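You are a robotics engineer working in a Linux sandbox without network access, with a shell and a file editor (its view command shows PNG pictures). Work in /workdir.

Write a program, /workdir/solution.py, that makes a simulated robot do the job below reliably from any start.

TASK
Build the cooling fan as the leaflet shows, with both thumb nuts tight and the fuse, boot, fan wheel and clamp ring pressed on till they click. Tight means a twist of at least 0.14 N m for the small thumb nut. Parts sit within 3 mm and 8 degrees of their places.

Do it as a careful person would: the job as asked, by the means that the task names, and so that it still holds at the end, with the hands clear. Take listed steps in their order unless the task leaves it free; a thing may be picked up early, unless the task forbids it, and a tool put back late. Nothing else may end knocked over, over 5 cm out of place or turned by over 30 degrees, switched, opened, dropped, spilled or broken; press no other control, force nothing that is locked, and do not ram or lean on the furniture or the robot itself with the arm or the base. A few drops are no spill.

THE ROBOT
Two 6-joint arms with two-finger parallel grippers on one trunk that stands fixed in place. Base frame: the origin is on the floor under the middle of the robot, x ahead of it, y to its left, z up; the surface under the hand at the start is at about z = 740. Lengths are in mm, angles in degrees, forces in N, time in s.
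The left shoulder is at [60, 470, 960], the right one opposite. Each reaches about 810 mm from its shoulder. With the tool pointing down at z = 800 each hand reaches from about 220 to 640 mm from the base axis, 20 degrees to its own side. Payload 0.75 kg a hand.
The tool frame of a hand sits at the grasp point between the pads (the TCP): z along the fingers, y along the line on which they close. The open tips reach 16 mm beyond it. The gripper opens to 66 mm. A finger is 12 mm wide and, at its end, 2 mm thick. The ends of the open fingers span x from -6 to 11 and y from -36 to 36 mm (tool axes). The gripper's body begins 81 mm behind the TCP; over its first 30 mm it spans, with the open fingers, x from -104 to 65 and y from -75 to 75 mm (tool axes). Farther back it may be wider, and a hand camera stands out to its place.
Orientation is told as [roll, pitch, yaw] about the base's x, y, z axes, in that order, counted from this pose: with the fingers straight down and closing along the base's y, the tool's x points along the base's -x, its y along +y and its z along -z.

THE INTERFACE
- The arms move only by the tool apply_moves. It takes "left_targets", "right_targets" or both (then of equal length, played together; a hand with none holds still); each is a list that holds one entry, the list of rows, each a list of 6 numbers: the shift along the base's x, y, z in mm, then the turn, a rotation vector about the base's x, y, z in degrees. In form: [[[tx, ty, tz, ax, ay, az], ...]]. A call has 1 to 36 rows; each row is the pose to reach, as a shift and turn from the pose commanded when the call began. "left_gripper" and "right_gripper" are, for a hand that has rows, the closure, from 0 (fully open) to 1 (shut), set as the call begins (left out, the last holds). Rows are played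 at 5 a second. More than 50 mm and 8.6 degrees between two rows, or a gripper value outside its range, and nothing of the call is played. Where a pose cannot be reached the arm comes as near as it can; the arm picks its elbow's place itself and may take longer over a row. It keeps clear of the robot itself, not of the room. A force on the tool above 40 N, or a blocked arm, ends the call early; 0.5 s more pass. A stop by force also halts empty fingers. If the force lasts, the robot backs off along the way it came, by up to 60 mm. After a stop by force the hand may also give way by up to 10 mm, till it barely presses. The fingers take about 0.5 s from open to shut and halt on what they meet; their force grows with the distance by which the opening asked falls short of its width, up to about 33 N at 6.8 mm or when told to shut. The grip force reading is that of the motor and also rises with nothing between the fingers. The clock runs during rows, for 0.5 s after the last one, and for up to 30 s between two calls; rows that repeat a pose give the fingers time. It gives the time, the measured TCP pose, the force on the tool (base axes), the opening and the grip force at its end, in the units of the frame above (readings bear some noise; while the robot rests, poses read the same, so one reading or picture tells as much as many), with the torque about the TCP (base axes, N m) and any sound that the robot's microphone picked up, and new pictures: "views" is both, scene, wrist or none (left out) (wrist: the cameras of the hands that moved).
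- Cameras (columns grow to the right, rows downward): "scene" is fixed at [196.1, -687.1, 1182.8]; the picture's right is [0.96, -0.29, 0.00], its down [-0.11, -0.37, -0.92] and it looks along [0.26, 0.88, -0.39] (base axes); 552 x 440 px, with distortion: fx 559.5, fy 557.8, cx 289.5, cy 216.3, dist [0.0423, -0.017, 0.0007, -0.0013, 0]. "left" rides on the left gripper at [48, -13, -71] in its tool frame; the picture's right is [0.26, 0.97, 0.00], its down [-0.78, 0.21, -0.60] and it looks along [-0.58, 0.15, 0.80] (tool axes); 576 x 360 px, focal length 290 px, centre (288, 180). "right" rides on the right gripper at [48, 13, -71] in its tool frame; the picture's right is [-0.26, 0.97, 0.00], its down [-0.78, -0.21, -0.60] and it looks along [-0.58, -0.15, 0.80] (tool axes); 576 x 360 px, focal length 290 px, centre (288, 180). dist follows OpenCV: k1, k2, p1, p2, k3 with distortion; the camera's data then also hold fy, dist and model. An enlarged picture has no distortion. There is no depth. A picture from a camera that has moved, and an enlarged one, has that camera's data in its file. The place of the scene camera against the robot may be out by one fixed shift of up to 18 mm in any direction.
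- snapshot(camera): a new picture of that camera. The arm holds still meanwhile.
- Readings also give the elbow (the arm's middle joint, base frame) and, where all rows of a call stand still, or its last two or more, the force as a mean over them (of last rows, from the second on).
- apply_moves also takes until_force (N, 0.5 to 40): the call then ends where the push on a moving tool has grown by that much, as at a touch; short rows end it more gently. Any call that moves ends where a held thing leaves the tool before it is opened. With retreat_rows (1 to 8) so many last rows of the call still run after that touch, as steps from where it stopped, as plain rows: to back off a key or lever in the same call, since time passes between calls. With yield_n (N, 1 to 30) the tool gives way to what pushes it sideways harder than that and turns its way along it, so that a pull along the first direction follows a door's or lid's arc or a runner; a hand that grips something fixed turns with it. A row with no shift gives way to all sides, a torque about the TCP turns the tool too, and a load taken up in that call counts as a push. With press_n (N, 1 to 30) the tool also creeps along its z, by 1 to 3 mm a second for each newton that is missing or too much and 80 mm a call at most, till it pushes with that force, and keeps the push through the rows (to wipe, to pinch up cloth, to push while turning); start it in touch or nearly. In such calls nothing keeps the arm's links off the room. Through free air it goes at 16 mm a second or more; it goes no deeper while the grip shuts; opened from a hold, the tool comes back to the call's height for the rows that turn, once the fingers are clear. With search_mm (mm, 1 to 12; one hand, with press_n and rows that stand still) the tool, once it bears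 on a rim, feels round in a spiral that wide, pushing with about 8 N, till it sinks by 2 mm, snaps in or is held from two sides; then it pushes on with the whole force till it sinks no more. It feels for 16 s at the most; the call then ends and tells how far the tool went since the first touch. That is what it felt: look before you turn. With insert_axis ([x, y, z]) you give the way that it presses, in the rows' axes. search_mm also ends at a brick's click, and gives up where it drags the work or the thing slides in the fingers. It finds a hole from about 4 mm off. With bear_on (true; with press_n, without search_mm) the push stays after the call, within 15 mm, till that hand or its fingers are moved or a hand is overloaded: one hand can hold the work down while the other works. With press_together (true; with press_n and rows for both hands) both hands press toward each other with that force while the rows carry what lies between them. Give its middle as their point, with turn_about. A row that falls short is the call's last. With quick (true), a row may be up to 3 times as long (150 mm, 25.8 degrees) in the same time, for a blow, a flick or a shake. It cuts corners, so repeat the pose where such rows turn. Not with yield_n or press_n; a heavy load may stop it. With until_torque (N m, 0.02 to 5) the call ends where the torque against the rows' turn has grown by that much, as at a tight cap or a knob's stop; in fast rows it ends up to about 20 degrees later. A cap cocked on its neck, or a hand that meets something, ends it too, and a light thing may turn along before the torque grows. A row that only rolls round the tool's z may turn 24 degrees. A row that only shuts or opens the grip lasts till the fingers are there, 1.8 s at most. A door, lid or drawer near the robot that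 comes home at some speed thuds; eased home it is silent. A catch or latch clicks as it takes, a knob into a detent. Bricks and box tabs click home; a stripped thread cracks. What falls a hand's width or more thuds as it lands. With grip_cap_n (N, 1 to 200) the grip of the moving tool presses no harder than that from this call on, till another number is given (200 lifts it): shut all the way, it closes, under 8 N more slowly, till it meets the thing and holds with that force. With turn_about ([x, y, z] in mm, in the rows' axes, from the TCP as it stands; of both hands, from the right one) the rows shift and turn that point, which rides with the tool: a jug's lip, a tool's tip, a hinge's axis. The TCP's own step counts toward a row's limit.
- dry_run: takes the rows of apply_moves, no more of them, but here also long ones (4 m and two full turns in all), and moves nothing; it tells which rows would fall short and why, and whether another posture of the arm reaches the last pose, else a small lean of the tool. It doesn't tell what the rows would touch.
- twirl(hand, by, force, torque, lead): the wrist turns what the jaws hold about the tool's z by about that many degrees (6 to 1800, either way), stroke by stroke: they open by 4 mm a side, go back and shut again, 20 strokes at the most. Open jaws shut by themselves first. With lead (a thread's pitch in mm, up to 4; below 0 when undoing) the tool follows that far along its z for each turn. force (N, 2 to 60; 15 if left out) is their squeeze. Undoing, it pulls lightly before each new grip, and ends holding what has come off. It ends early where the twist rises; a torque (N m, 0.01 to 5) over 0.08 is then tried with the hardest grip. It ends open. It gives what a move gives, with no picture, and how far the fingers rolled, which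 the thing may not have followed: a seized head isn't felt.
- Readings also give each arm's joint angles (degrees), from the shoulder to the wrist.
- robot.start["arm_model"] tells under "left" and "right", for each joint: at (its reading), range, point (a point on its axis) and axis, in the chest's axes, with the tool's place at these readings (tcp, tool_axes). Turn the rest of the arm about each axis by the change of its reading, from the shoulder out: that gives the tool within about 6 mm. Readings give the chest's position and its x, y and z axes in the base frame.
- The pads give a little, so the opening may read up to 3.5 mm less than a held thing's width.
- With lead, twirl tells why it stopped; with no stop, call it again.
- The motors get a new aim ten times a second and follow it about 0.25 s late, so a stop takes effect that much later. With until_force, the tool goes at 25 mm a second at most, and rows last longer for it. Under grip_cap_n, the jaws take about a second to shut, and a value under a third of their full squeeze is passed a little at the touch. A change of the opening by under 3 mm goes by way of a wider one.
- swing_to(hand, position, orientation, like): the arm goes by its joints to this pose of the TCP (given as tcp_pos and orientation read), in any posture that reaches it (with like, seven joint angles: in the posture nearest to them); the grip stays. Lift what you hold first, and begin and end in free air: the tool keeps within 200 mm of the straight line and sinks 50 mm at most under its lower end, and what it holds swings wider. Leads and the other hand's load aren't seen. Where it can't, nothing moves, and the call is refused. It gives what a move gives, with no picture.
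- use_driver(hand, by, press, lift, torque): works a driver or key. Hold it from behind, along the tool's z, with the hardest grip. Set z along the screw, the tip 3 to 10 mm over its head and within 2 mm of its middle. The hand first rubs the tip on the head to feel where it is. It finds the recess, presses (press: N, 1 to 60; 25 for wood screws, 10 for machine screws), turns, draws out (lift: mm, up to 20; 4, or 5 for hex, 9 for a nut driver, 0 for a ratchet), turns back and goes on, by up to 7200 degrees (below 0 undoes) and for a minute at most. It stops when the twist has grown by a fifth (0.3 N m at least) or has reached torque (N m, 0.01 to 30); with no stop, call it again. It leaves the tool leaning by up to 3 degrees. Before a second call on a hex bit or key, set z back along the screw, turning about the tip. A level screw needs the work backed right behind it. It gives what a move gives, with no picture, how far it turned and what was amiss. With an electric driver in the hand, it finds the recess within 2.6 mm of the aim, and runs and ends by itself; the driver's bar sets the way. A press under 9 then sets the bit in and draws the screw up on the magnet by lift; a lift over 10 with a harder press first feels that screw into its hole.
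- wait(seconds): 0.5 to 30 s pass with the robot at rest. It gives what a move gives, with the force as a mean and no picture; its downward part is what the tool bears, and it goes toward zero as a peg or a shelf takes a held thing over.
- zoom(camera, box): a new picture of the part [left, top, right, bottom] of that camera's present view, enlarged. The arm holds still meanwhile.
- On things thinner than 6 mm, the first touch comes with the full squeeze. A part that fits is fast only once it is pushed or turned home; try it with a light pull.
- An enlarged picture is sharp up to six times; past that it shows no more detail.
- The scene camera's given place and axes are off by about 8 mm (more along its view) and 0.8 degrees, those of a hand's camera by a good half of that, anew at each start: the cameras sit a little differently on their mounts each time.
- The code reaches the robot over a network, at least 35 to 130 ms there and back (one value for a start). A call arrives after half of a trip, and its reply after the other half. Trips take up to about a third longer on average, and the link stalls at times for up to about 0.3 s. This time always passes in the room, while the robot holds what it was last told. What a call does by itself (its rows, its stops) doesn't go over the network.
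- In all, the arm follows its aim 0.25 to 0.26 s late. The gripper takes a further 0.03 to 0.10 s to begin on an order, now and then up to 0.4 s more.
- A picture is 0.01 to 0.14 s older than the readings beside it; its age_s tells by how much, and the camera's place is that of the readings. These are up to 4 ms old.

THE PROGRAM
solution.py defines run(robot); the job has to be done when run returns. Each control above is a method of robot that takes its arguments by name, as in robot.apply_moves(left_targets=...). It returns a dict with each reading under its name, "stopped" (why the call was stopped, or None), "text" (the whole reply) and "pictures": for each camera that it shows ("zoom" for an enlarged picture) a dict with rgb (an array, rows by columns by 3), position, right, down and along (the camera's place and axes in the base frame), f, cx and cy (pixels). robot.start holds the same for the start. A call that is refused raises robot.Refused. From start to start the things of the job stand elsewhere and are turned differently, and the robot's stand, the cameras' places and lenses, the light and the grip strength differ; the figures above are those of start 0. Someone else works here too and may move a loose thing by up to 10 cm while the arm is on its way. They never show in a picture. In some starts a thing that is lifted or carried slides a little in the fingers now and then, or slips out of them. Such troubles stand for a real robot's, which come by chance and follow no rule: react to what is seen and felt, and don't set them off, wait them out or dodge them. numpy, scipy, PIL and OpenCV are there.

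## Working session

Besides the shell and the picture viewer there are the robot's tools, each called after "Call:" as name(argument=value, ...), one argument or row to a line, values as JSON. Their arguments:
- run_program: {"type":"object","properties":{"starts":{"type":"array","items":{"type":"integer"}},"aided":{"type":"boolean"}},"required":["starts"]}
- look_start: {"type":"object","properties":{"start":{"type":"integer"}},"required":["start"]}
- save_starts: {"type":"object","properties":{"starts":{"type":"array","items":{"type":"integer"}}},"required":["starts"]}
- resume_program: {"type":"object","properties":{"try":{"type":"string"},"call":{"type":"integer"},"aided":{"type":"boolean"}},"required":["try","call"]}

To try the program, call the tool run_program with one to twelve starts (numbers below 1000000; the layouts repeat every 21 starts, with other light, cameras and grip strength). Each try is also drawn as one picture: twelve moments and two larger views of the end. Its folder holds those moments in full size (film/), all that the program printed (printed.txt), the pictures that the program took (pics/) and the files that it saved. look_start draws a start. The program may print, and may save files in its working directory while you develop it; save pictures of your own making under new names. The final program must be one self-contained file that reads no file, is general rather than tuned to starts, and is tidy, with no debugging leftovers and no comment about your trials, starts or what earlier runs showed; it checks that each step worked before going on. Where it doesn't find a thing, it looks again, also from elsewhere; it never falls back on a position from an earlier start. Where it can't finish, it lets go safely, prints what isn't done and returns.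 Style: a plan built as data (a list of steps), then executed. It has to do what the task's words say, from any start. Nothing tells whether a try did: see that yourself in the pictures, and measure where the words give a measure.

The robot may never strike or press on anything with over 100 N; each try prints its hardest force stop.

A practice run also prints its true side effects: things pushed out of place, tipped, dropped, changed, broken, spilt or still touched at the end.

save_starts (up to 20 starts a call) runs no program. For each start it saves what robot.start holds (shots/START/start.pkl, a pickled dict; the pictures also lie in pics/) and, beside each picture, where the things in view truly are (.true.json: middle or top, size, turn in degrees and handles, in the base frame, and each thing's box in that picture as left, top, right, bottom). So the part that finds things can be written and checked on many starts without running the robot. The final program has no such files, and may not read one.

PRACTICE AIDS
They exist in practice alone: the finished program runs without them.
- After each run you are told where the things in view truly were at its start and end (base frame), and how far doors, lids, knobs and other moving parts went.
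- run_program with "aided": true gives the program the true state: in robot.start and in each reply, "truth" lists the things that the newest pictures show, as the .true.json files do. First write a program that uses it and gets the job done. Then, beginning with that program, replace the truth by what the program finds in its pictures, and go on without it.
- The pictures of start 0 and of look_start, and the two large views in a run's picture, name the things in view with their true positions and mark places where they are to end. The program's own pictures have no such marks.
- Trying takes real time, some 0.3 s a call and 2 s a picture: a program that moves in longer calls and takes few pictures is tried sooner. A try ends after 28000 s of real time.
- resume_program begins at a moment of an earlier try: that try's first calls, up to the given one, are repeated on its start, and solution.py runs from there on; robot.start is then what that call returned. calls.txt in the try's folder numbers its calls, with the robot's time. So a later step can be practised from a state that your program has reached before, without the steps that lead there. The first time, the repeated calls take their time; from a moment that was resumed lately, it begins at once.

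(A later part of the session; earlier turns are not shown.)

```bash
cd /workdir; wc -l src/*; cat build.sh
```

```text
    99 src/10_geom.py
   177 src/20_shape.py
   205 src/30_parts.py
    87 src/35_hand.py
   233 src/40_vision.py
   308 src/50_arm.py
   280 src/60_world.py
   226 src/65_plan.py
   348 src/70_find.py
   258 src/75_take.py
    78 src/78_bench.py
   231 src/80_skills.py
    73 src/85_nuts.py
    86 src/90_run.py
  2689 total
#!/bin/sh
# build.sh [extra dev files...] -> solution.py
cd /workdir && cat src/*.py "$@" > solution.py && python -m py_compile solution.py && wc -l solution.py
```

```bash
cd /workdir; cat src/75_take.py
```

```text
# ---------------------------------------------------------------------------
# Taking a part and putting it down
# ---------------------------------------------------------------------------

def read_slot(part, pose, picture, screens):
    """Look for the slot on the ends of a fuse or boot. Gives how the part's frame has to be turned to suit what is seen."""
    x, y = (grid.ravel() for grid in np.meshgrid(*[np.linspace(-3.8, 3.8, 31)] * 2))
    other_end, correction = shift(2 * part.shape.middle[2] * UP) @ turn(0, 180, 0), np.eye(4)
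    for end in (np.eye(4), other_end):
        points = apply(pose @ end, np.c_[x, y, x * 0 - 0.2])
        if part.slot_seen or angle_between((pose @ end)[:3, 2], points[0] - picture.eye) > 62 or not picture.shows(points, screens).all():
            continue
        light = picture.colours(points).max(1) + 4
        dark = np.clip(0.85 - light / np.median(light), 0, 0.3)
        if dark[np.hypot(x, y) < 3].mean() > 0.03:
            part.slot_seen = True
            across, along = np.diag(np.cov([x, y], aweights=dark))
            return end @ turn(0, 0, 90 * (across > along))
        correction = end @ other_end
    return correction


def inspect(world, arm, part, reach):
    """Look closely at a loose part and note how it lies. Gives whether it is there."""
    pictures = world.look((arm, part.cloud, reach))

    def fitted(guess):
        known = Fit(guess.pose, information=loosened(guess.information, 1.5, 2))
        fits = [refit(world, part, pictures, reach, fused(known, rest)) for rest in world.grounded(guess)]
        return fits[-1] if fits[-1].score > fits[0].score - 0.07 else fits[0]

    fit = fitted(part)
    if is_doubtful(fit):
        fresh = fit_afresh(world, part, pictures)
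        fresh = fitted(Part(part.kind, part.kind.twin(fresh.pose, part.pose))) if fresh.score else fresh
        if fresh.score > fit.score + 0.08:
            fit, part.slot_seen = fresh, False
    if fit.score > 0.36:
        part.pose, part.information = fit.pose, fit.information
        if part.kind.slotted:
            part.pose = part.pose @ read_slot(part, part.pose, pictures[0], world.screens(part))
    return fit.score > 0.36


def keep_in_sight(world, arm, part, reach):
    if not inspect(world, arm, part, reach):
        world.lose(part)
        raise Trouble(f"the {part.kind.name} isn't where it was", 0.7)


def measure_load(world, arm, viewers):
    """See how the part sits in the hand, in which it may have slid or swung. Gives whether it was seen."""
    part, pads = arm.part, arm.pose @ PADS
    cloud = apply(arm.pose @ arm.held, part.shape.cloud)
    pictures = world.look(*[(viewer, np.vstack([cloud, cloud - 15 * UP]), 7) for viewer in viewers])
    information = sureness((1.2, 0.5 * len(viewers), 1), (1.5, 4, 1.5), arm.pose)
    fit = refit(world, part, pictures, 4, Fit(part.pose, information=information))
    if is_doubtful(fit):
        swung = [pads @ turn(0, angle, 0) @ inv(pads) @ part.pose for angle in range(-90, 91, 5)]
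        turns = [pose for picture in pictures for _, pose in slide(part.shape, swung, picture, 10, 0.9, world.screens(part))[:3]]
        starts = [shift(pads[:3, 3] - (pose @ inv(part.pose) @ pads)[:3, 3]) @ pose for pose in turns]
        moved = best_fit(refit(world, part, pictures, 10, Fit(start, information=information / 6)) for start in starts)
        fit = moved if moved.score > max(fit.score, SEEN) + 0.04 else fit
    if fit.score > 0.36:
        part.pose, arm.held = fit.pose, inv(arm.pose) @ fit.pose
    return fit.score > 0.36


def show_foot(world, arm):
    """Hold the foot of a fuse or boot up to the other hand's camera, to see how its slot runs."""
    viewer, part, options = arm.other, arm.part, []
    ways = np.array([turn(0, tilt, 0) @ turn(0, 0, spin) @ inv(arm.held) for tilt in (55, 70, 85) for spin in range(0, 360, 20)])
    for ahead, aside, azimuth in itertools.product((340, 420), (-90, 0, 90), range(10, 140, 20)):
        focus = apply(world.robot_base, (ahead, aside, 980))
        post, tools = aimed(viewer, focus, azimuth * arm.side, 0, 215), shift(focus) @ turn(0, 0, azimuth * arm.side) @ ways
        margins = np.minimum(joint_margin(arm.joints_for(tools)), min(joint_margin(viewer.joints_for(post)), 18))
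        options += [(margin + tilt_of(tool @ arm.held) / 10 - norm(arm.joints_for(tool) - arm.joints) / 40, tool, post)
                    for margin, tool in zip(margins, tools) if margin > 2]
    for _, tool, post in sorted(options, key=lambda option: -option[0]):
        foot = apply(tool @ arm.held, 7 * spokes(1, 1))
        if (viewer.view_from(post, FULL_WIDTH).shows(foot, [(arm.shape(), tool)]).all()
                and ball_gap(arm.balls(arm.joints_for(tool)), viewer.balls(viewer.joints_for(post))) > 35):
            travel(world, arm, arm.joints_for(tool))
            travel(world, viewer, viewer.joints_for(post), FULL_WIDTH, insist=False)
            world.pause()
            picture = viewer.zoom(part.cloud, 12)
            fit = refit(world, part, [picture], 12, Fit(part.pose, information=sureness(4, 3)))
            if fit.score > 0.3:
                arm.held = arm.held @ read_slot(part, fit.pose, picture, ())
            travel(world, viewer, home(viewer), insist=False)
            break
    part.needs_new_hold = not part.slot_seen


def reach_down(arm, tool):
    """Bring the open fingers around a part, ending early where they touch the bench."""
    arm.glide(backed(tool, 3.5), 5)
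    free = arm.force[2]
    for _ in range(4):
        if arm.settle(tool @ PADS, PADS, 0.9, 1, np.array([1, 1, 0.8, 0.25, 0.25, 0.2])) < 0.9:
            break
        if arm.force[2] > min(free, 5) + 7:
            tool = shift(0, 0, (arm.pose @ PADS - tool @ PADS)[2, 3] + 0.5) @ tool
            arm.edge_toward(tool @ PADS, PADS, np.array([1, 1, 1, 0.25, 0.25, 0.2]))
            break


def grasp(world, part, move):
    arm, pinch, planned = move.arm, move.hold.pinch, move.start @ move.hold.pose

    def start():
        return part.kind.twin(part.pose, move.start)

    def look(reach):
        keep_in_sight(world, arm, part, reach)
        change = norm(difference(start() @ move.hold.pose, planned) * (1, 1, 1, 0.7, 0.7, 0.7))
        if change > 14 or change > 2.5 and np.isinf(table_cost(arm, part.kind, move.hold, start(), world.obstacles(part))[0]):
            raise Trouble(f"the {part.kind.name} lies otherwise than it seemed", 0.4)

    travel(world, arm, arm.joints_for(backed(planned, HOVER)), FULL_WIDTH)
    for other in world.resting(part):
        if not other.fitted and arm.shape(move.opening).distance(apply(inv(planned), other.cloud)).min() < 9:
            inspect(world, arm, other, 8)
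    look(14)
    arm.glide(backed(start() @ move.hold.pose, 18), width=move.opening)
    look(5)
    part.failed_grips.append(planned)
    reach_down(arm, start() @ move.hold.pose)
    arm.grip(0, grip_cap_n=6)
    arm.grip(0, grip_cap_n=200)
    if not -2.5 < arm.width - pinch.width < 0.4:
        arm.grip(move.opening)
        arm.glide(backed(arm.pose, HOVER))
        part.information = sureness(4, 6)
        keep_in_sight(world, arm, part, 20)
        raise Trouble(f"the fingers missed the {part.kind.name}")
    part.failed_grips.clear()
    held = inv(arm.pose) @ start()
    arm.part, arm.pinch, arm.held = part, pinch, shift(0, -apply(held, pinch.point)[1], 0) @ held
    part.needs_new_hold = False


def draw_nearer(world, arm):
    """Slide a held part along the bench for as long as it is too far out to be lifted."""
    cloud, tool = world.obstacles(), arm.pose
    cloud, inward = cloud[cloud[:, 2] > arm.part.cloud[:, 2].min() + 4], heading(arm.shoulder[:3, 3] - tool[:3, 3])
    steps = [shift(apply(turn(0, 0, inward + swerve), (15, 0, 0.2))) for swerve in (0, -25, 25, -50, 50)]
    for _ in range(10):
        if arm.is_overloaded:
            tool = max(steps, key=lambda step: min(gap(arm.part.shape, step @ step @ tool @ arm.held, cloud)[1], 12)) @ tool
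            arm.follow(arm.joints_for(line_to(arm.pose, tool, 8)), touching=True)
    arm.part.pose = arm.pose @ arm.held


def pick(world, part, move):
    """Take a part and lift it, away from what stands beside it and pulling harder if it is stuck."""
    arm = move.arm
    grasp(world, part, move)
    draw_nearer(world, arm)
    others, start = world.obstacles(), arm.pose
    near = others[cKDTree(part.cloud[:, :2]).query(others[:, :2], distance_upper_bound=5)[0] < 5]
    beside = near[near[:, 2] > part.middle[2]]
    away = (part.middle - beside).sum(0) * (1, 1, 0) / max(len(beside), 1)
    arm.glide(shift(10 * UP + (4 * unit(away) if norm(away) > 5 and part.shape.radius < 20 else 0)) @ start, 6, touching=True)
    for pull in (8, 14, 20, 25, None):
        if arm.pose[2, 3] > start[2, 3] + 4.5:
            break
        if not pull:
            release(world, arm)
            raise Trouble(f"the {part.kind.name} is stuck", 2)
        arm.follow([arm.joints_for(shift(0, 0, 5) @ start)], touching=True, strain=arm.strain(arm.held, pull * UP))
    arm.glide(shift(0, 0, max(24, near[:, 2].max(initial=0) + 13 - part.cloud[:, 2].min())) @ arm.pose, 10)
    measure_load(world, arm, [arm])


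def wiggle(arm, push):
    """Shove the held part to and fro on its studs while bearing down on it."""
    forces = [(3 * x, 3 * y, -push) for x, y in ((1, 0), (-1, 0), (0, 1), (0, -1), (0, 0)) for _ in range(2)]
    arm.follow([arm.joints] * len(forces), touching=True, strain=np.array([arm.strain(arm.held, force) for force in forces]))


def lower(arm, goal, stride, force, threaded=False, astray=np.inf):
    """Lower the held part to a pose, in steps that keep it in line. Gives how far above it the part was stopped."""
    push, width = 0.0, arm.width
    while True:
        if arm.part and arm.width < width - 2:
            arm.part.needs_new_hold, arm.part.slot_seen = True, False
            raise Trouble(f"the {arm.part.kind.name} has turned in the fingers")
        miss = (goal - arm.pose @ arm.held)[:3, 3]
        if -miss[2] < 0.5 or push > force or ((threaded or push > 3) and norm(miss[:2]) > astray):
            return -miss[2]
        step = min(2.5 if push else stride, -miss[2])
        if threaded and push > 3:
            wiggle(arm, push)
        else:
            aim = shift(*np.clip(miss[:2], -0.7, 0.7) * (push > 3), -miss[2] - step) @ goal
            arm.edge_toward(aim, arm.held, np.array([1, 1, 0.6, 0.3, 0.3, 0.3]), threaded or push > 0, max(push - 1, 0))
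        sunk = (goal - arm.pose @ arm.held)[2, 3] - miss[2]
        push = 1.3 * push + 1.5 if sunk < 0.3 * step else max(0.6 * push - 1.5, 0)


def release(world, arm):
    arm.part.pose, arm.part = arm.pose @ arm.held, None
    opening = arm.width + 7
    for _ in range(3):
        with contextlib.suppress(Stopped):
            arm.follow([arm.joints], touching=True)
            arm.grip(opening)
            break
    arm.glide(backed(arm.pose, HOVER), 12)


def put_down(world, arm, end):
    part, tool = arm.part, end @ inv(arm.held)
    travel(world, arm, arm.joints_for(shift(0, 0, 28) @ tool))
    measure_load(world, arm, [arm])
    if norm(rotvec(part.kind.twin(end, part.pose) @ inv(part.pose))) < 15:
        tool = part.kind.twin(end, part.pose) @ inv(arm.held)
    lowest = np.vstack([apply(tool @ arm.held, part.shape.cloud), apply(tool, arm.shape().cloud)])
    end = shift(0, 0, (ground(lowest) - lowest[:, 2]).max()) @ tool @ arm.held
    arm.glide(shift(0, 0, 3) @ end @ inv(arm.held), 6)
    lower(arm, shift(0, 0, -3) @ end, 2, 2)
    release(world, arm)
    part.pose, part.information = placed(end, np.r_[part.pose[:2, 3], end[2, 3]]), sureness(2, 3)
    keep_in_sight(world, arm, part, 18)


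def put_away(world, arm):
    """Put the held part down on a free spot, however it sits in the hand."""
    tools = np.array([shift(spot + UP * arm.part.shape.radius) @ leaning(heading(spot - arm.shoulder[:3, 3]), lean)
                      for spot in free_spots(world, arm.part) for lean in (0, 15, 30)])
    put_down(world, arm, tools[posture_cost(arm, tools).argmin()] @ arm.held)


def empty_hands(world, but=()):
    for arm in world.arms:
        if arm.part and arm.part not in but:
            put_away(world, arm)


def move_aside(world, part):
    """Bring a loose part to a free spot. Gives whether there was a way."""
    move = plan_move(world, part, None)
    if move:
        pick(world, part, move)
        put_down(world, move.arm, move.end)
    return bool(move)


def make_room(world, part):
    """Move a loose part that keeps the fingers from another one."""
    tree = cKDTree(part.cloud)
    gaps = {other: tree.query(other.cloud)[0].min() for other in world.resting(part) if not other.fitted}
    if not any(move_aside(world, other) for other in sorted(gaps, key=gaps.get) if gaps[other] < 45):
        world.lose(part)
        raise Trouble(f"there is no way to take the {part.kind.name}", 3)
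```

```bash
cd /workdir; cat src/65_plan.py src/90_run.py
```

```text
# ---------------------------------------------------------------------------
# Choosing arms and holds, with stops on the table where a part has to be turned or handed over
# ---------------------------------------------------------------------------

HOVER = 42.0
STOP_COST = 9.0


@dataclass
class Hold:
    """The pose of the tool in a part's frame."""
    pose: np.ndarray
    pinch: Pinch


@dataclass
class Move:
    """An arm takes a part at start and leaves it at end, which is its seat or a stop on the way."""
    arm: Arm
    hold: Hold
    start: np.ndarray
    end: np.ndarray
    opening: float
    is_last: bool
    let_go: float


@dataclass
class Step:
    """A step of the plan; its action is called till it tells that the step is done.

    A part goes down past some heights over its seat at which it may catch, pushed with up to force.
    It may slide the last mm by itself, or it may have to click.
    """
    task: str
    action: callable
    kind: Kind = None
    seat: np.ndarray = None
    gates: tuple = ()
    force: float = 0.0
    slides: float = 0.0
    clicks: bool = False
    optional: bool = False


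@functools.lru_cache(maxsize=None)
def holds_of(kind):
    return [Hold(shift(pinch.point) @ turn(pinch.roll, 0, 0) @ leaning(azimuth, lean) @ shift(pinch.offset) @ inv(PADS), pinch)
            for pinch in kind.pinches for azimuth in pinch.azimuths for lean in range(-175, 181, 5)]


def backed(tool, distance):
    """Tool poses drawn back, halfway between straight up and along the fingers."""
    tool = np.array(tool)
    tool[..., :3, 3] += unit(UP - tool[..., :3, 2]) * distance
    return tool


def posture_cost(arm, tools):
    """How awkward tool poses are for an arm; infinite where they are out of its range."""
    joints = arm.joints_for(tools)
    margin = joint_margin(joints)
    cost = (np.maximum(18 - margin, 0) / 9) ** 2 + (np.maximum(55 - joints[..., 2], 0) / 18) ** 2
    cost += (joints[..., 3] / 90) ** 2 + (joints[..., 5] / 150) ** 2
    lean = np.degrees(np.arccos(np.clip(-tools[..., 2, 2], -1, 1)))
    cost += (lean / 42) ** 3 + (np.degrees(tools[..., 2, 1]) / 15) ** 2
    return np.where(margin > 2, cost, np.inf)


def overload(arm, kind, tools):
    """By how many degrees of sag a part's weight would take the shoulder past what it lifts with ease."""
    lever = np.linalg.norm(tools[:, :2, 3] - arm.shoulder[:2, 3], axis=1) / 1000
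    return np.maximum(SAG[1] * outreach(arm.joints_for(tools)) + kind.weight * lever / STIFFNESS[1] - MOST_SAG, 0)


def crowding(room):
    return np.inf if room < 0.3 else max(4 - room, 0) ** 2 / 2


def hand_gaps(arm, width, tools, cloud):
    return np.min([gap(arm.shape(min(width, FULL_WIDTH)), tool, cloud) for tool in tools], 0)


@functools.lru_cache(maxsize=None)
def hold_cost(kind, index, side):
    """What speaks against a hold, wherever the part is."""
    hold = holds_of(kind)[index]
    cloud = apply(inv(hold.pose), kind.shape.cloud)
    if hand_shape(hold.pinch.width + 0.6, side).distance(cloud).min() < 0.1:
        return np.inf
    return hold.pinch.cost + crowding(hand_shape(hold.pinch.width + 9, side).distance(cloud).min() + 2.5)


def table_cost(arm, kind, hold, pose, cloud):
    """The cost of taking or leaving a part that rests at a pose, and the opening to do it with."""
    tools = [backed(pose @ hold.pose, distance) for distance in (0, 5, 12, 25, HOVER)]
    options, trunk = [], min(trunk_gap(arm, joints) for joints in arm.joints_for(tools)) / 3 + 4
    if pose[2, 3] > 60 and gap(arm.shape(hold.pinch.width), tools[0], cloud)[1] < 0.2:
        return np.inf, 0
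    for spare in (14, 8):
        floor, room = hand_gaps(arm, hold.pinch.width + spare, tools, cloud)
        own = hand_gaps(arm, hold.pinch.width + spare, tools[1:3], apply(pose, kind.shape.cloud))[1]
        body = apply(tools[0], arm.shape().cloud[arm.shape().cloud[:, 2] < -30])
        room = min(room, trunk, own + 1, floor + 3, (body[:, 2] - ground(body, 5)).min() - 4)
        options.append((crowding(room) + (14 - spare) / 4, hold.pinch.width + spare))
        if options[0][0] < 1.5:
            break
    return min(options)


def seat_cost(arm, hold, seat, step, cloud):
    """The cost of lowering a part, letting go and drawing back, and how far above its seat to let go."""
    width, options = hold.pinch.width, [(np.inf, 0)]
    heights = np.arange(0, step.gates[0] + 9, 4.0)
    rooms = np.minimum.accumulate([min(gap(arm.shape(width), shift(0, 0, z) @ seat @ hold.pose, cloud)) for z in heights[::-1]])
    for z, room in zip(heights, rooms[::-1]):
        early = z * (2 if step.clicks else 0.25)
        if z <= step.slides and early + crowding(room + 1) < min(options)[0]:
            away = [backed(shift(0, 0, z) @ seat @ hold.pose, distance) for distance in (0, 6, 14, 26, HOVER)]
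            options.append((early + crowding(min(room, *hand_gaps(arm, width + 4, away, cloud) + 1) + 1), z))
    return min(options)


def free_spots(world, part):
    """Some places on the bench with room for a part."""
    others, radius = world.obstacles(part), part.shape.radius
    others = others[others[:, 2] > ground(others) + 1][::4, :2]
    spots = np.array([(x, y, 0) for x in range(-300, 81, 20) for y in range(-380, 381, 20)], float)
    spots[:, 2] = ground(spots)
    ahead, aside = apply(inv(world.robot_base), spots)[:, :2].T
    level = ground(spots, radius + 12) == ground(spots, -radius - 12)
    free = cKDTree(others).query(spots[:, :2])[0] - radius
    merit = np.where(level & (free > 12) & (ahead > 270), 2 * np.minimum(free, 60), -1e6)
    chosen = {int(np.argmax(merit - np.hypot(ahead - x, aside - y))) for x, y in ((330, 0), (420, 0), (400, 200), (400, -200))}
    return spots[sorted(chosen)]


def stops(world, part):
    """Poses in which a part may be put down."""
    kind = part.kind
    tilts = [tilt for tilt in kind.tilts if (kind, tilt) != (ROTOR, 0)]
    return [kind.lying(spot, yaw, tilt) for spot in free_spots(world, part) for tilt in tilts
            for yaw in range(0, 360 // (kind.spins if tilt % 180 == 0 else 1), 30)]


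def plan_move(world, part, step):
    """The first move of the cheapest way to bring a part to its seat; without a step, to bring it out of the way."""
    kind, holder = part.kind, world.holder(part)
    twins = kind.twins[:kind.spins] if part.has_a_top else kind.twins
    holds = holds_of(kind) + ([Hold(inv(holder.held), holder.pinch)] if holder else [])
    level = turn(0, 0, heading(part.pose[:3, 2])) @ turn(0, tilt_of(part.pose), 0)
    ends = [stop for stop in stops(world, part) if step or norm(stop[:2, 3] - part.pose[:2, 3]) > 90]
    places = np.array([kind.twin(part.pose, level), *([world.base @ step.seat] if step else []), *ends])
    grips, seat = twins[:, None] @ np.array([hold.pose for hold in holds]), 1 if step else None
    goals = [seat] if step else [index + 1 for index, end in enumerate(ends) if abs(tilt_of(end) - tilt_of(ends[0])) < 1]
    cloud = world.obstacles(part)

    # The cost of each (place, arm, hold, twin) by reach alone; room is checked once it is on the cheapest way.
    costs, openings = np.full((len(places), 2, len(holds), len(twins)), np.inf, np.float32), {}
    for index, place in enumerate(places):
        tools = (place @ grips).swapaxes(0, 1)
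        likely = (tools[..., 2, 2] < (-0.25 if index == seat else -0.5)) & (abs(tools[..., 2, 1]) < (0.75 if index == 0 else 0.25))
        tools = tools[likely]
        above = shift(0, 0, step.gates[0] + 15) @ tools if index == seat else backed(tools, HOVER)
        for number, arm in enumerate(world.arms):
            costs[index, number][likely] = np.maximum(posture_cost(arm, tools), posture_cost(arm, above))
            costs[index, number][likely] += overload(arm, kind, tools) * (30 if index == seat else 100)
    if holder:
        present = 0, world.arms.index(holder), len(holds) - 1, 0
        costs[0] = costs[:, 1 - present[1], -1] = np.inf
        costs[present] = openings[present] = 0
        costs[1, :, -1] += np.inf if part.needs_new_hold else 0
    cheapest = costs.min(3).reshape(len(places), -1)

    def check(index, number, hold, twin):
        arm, pose, opening = world.arms[number], places[index] @ twins[twin], 0
        cost = hold_cost(kind, hold, arm.side) if hold < len(holds_of(kind)) else 0
        if np.isinf(cost):
            costs[:, number, hold] = np.inf
        elif index == seat:
            extra, opening = seat_cost(arm, holds[hold], pose, step, cloud)
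            cost += extra
        else:
            extra, opening = table_cost(arm, kind, holds[hold], pose, cloud)
            tool = pose @ holds[hold].pose
            cost = cost / 2 + extra + sum(4 for failed in part.failed_grips if index == 0 and norm(difference(tool, failed)) < 20)
        costs[index, number, hold, twin] += cost
        cheapest[:, number * len(holds) + hold] = costs[:, number, hold].min(1)
        openings[index, number, hold, twin] = opening

    for _ in range(3000):
        way = cheapest_way(cheapest, goals)
        if not way:
            break
        keys = [(index, *divmod(choice, len(holds))) for index, choice in way]
        keys = [(*key, int(costs[key].argmin())) for key in keys]
        unchecked = [key for key in keys if key not in openings]
        if not unchecked:
            start, end = (places[index] @ twins[twin] for index, _, _, twin in keys[:2])
            return Move(world.arms[keys[0][1]], holds[keys[0][2]], start, end, openings[keys[0]], keys[1][0] == seat, openings[keys[1]])
        for key in set(unchecked):
            check(*key)
    return None


def cheapest_way(costs, goals):
    """The (place, choice) pairs of up to four moves from place 0 to one of some goals, by costs[place, choice]."""
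    reached = np.where(np.arange(len(costs)) == 0, 0, np.inf)
    trail, best, way = [], np.inf, []
    for _ in range(4):
        carrying = reached[:, None] + costs
        leaving = carrying.min(0) + costs
        trail.append((carrying.argmin(0), leaving.argmin(1)))
        reached = leaving.min(1) + STOP_COST
        place = min(goals, key=reached.__getitem__)
        if reached[place] < best:
            best, way = reached[place], []
            for sources, choices in trail[::-1]:
                choice = int(choices[place])
                way = [(int(sources[choice]), choice), (place, choice), *way]
                place = way[0][0]
        reached[[0, *goals]] = np.inf
        if best <= reached.min() + STOP_COST:
            break
    return way


# ---------------------------------------------------------------------------
# The plan, as the leaflet shows it
# ---------------------------------------------------------------------------

PLAN = [
    Step("find the fan's base", get_ready),
    Step("put a grommet on the left stud", fit_part, GROMMET, shift(AXIS_X, STUD_Y, 18), (67,), 14, slides=8),
    Step("put a grommet on the right stud", fit_part, GROMMET, shift(AXIS_X, -STUD_Y, 18), (67,), 14, slides=8),
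    Step("put the silver bracket on the studs", fit_part, SILVER, shift(AXIS_X, 0, 28), (57, 42), 8, slides=24),
    Step("bring the work within easy reach", arrange_bench, optional=True),
    Step("put the stator on the studs", fit_part, STATOR, shift(AXIS_X, 0, 40), (45, 30), 6.5, slides=20),
    Step("set the rotor into the stator", fit_part, ROTOR, shift(AXIS_X, 0, 29.5), (17,), 6.5, slides=4),
    Step("put the collar on the shaft", fit_part, COLLAR, shift(AXIS_X, 0, 56.4), (55,), 8, slides=30),
    Step("put the gold bracket on", fit_part, GOLD, shift(AXIS_X, 0, 56), (46, 29, 14), 8, slides=4),
    Step("start a thumb nut on the left stud", fit_part, NUT, shift(AXIS_X, STUD_Y, 79), (6,), 6.5),
    Step("tighten the left thumb nut", tighten, NUT, shift(AXIS_X, STUD_Y, 74)),
    Step("start a thumb nut on the right stud", fit_part, NUT, shift(AXIS_X, -STUD_Y, 79), (6,), 6.5),
    Step("tighten the right thumb nut", tighten, NUT, shift(AXIS_X, -STUD_Y, 74)),
    Step("press the fuse on the left tab", fit_part, FUSE, shift(26, 11, 64), (7,), 10, slides=4, clicks=True),
    Step("press the boot on the right tab", fit_part, BOOT, shift(26, -11, 64), (7,), 10, slides=4, clicks=True),
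    Step("press the fan wheel on the shaft", fit_part, WHEEL, shift(AXIS_X, 0, 90), (22,), 10, clicks=True),
    Step("press the clamp ring on the wheel", fit_part, RING, shift(AXIS_X, 0, 122), (9,), 10, clicks=True),
]


def recover(world):
    """Come clear of the bench, and see whether the hands still hold what they did."""
    world.pause(1.0)
    for arm in world.arms:
        for attempt in range(8):
            if arm.part and arm.width < SHUT:
                world.lose(arm.part)
                arm.part = None
            if room_at(arm, arm.joints, arm.width, world.obstacles()) > 14:
                break
            with contextlib.suppress(Trouble):
                if not arm.part and attempt == 0 and arm.width > SHUT:
                    arm.grip(arm.width + 6, grip_cap_n=200)
                arm.glide(shift(0, 0, 14) @ arm.pose if arm.part else backed(arm.pose, 14), 6)
        if not arm.order_is_known:
            with contextlib.suppress(Trouble):
                arm.swing_to(raised(arm, arm.joints, arm.pose[2, 3] + 20))


def carry_out(world, step):
    """Work on a step till it is done; gives the last trouble if there has been too much of it."""
    patience, trouble = 12.0, Trouble("it takes too long")
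    for arm in world.arms:
        arm.clicked = False
    while patience > 0:
        patience -= 0.15
        try:
            if step.action(world, step):
                return None
        except Trouble as error:
            patience, trouble = patience - error.weight, error
            recover(world)
    return trouble


def withdraw(world):
    """Put down what is held and take the hands clear."""
    for arm in world.arms:
        for _ in range(3):
            try:
                if arm.part:
                    put_away(world, arm)
                travel(world, arm, home(arm))
                stand_back(world, arm, 0, 36, 400)
                break
            except Trouble:
                recover(world)


def run(robot):
    world = World(robot)
    for done, step in enumerate(PLAN):
        trouble = carry_out(world, step)
        if trouble and not step.optional:
            print(f"Giving up, as {trouble}. Not done:", "; ".join(step.task for step in PLAN[done:]))
            break
    else:
        print("The fan is built.")
    withdraw(world)
```

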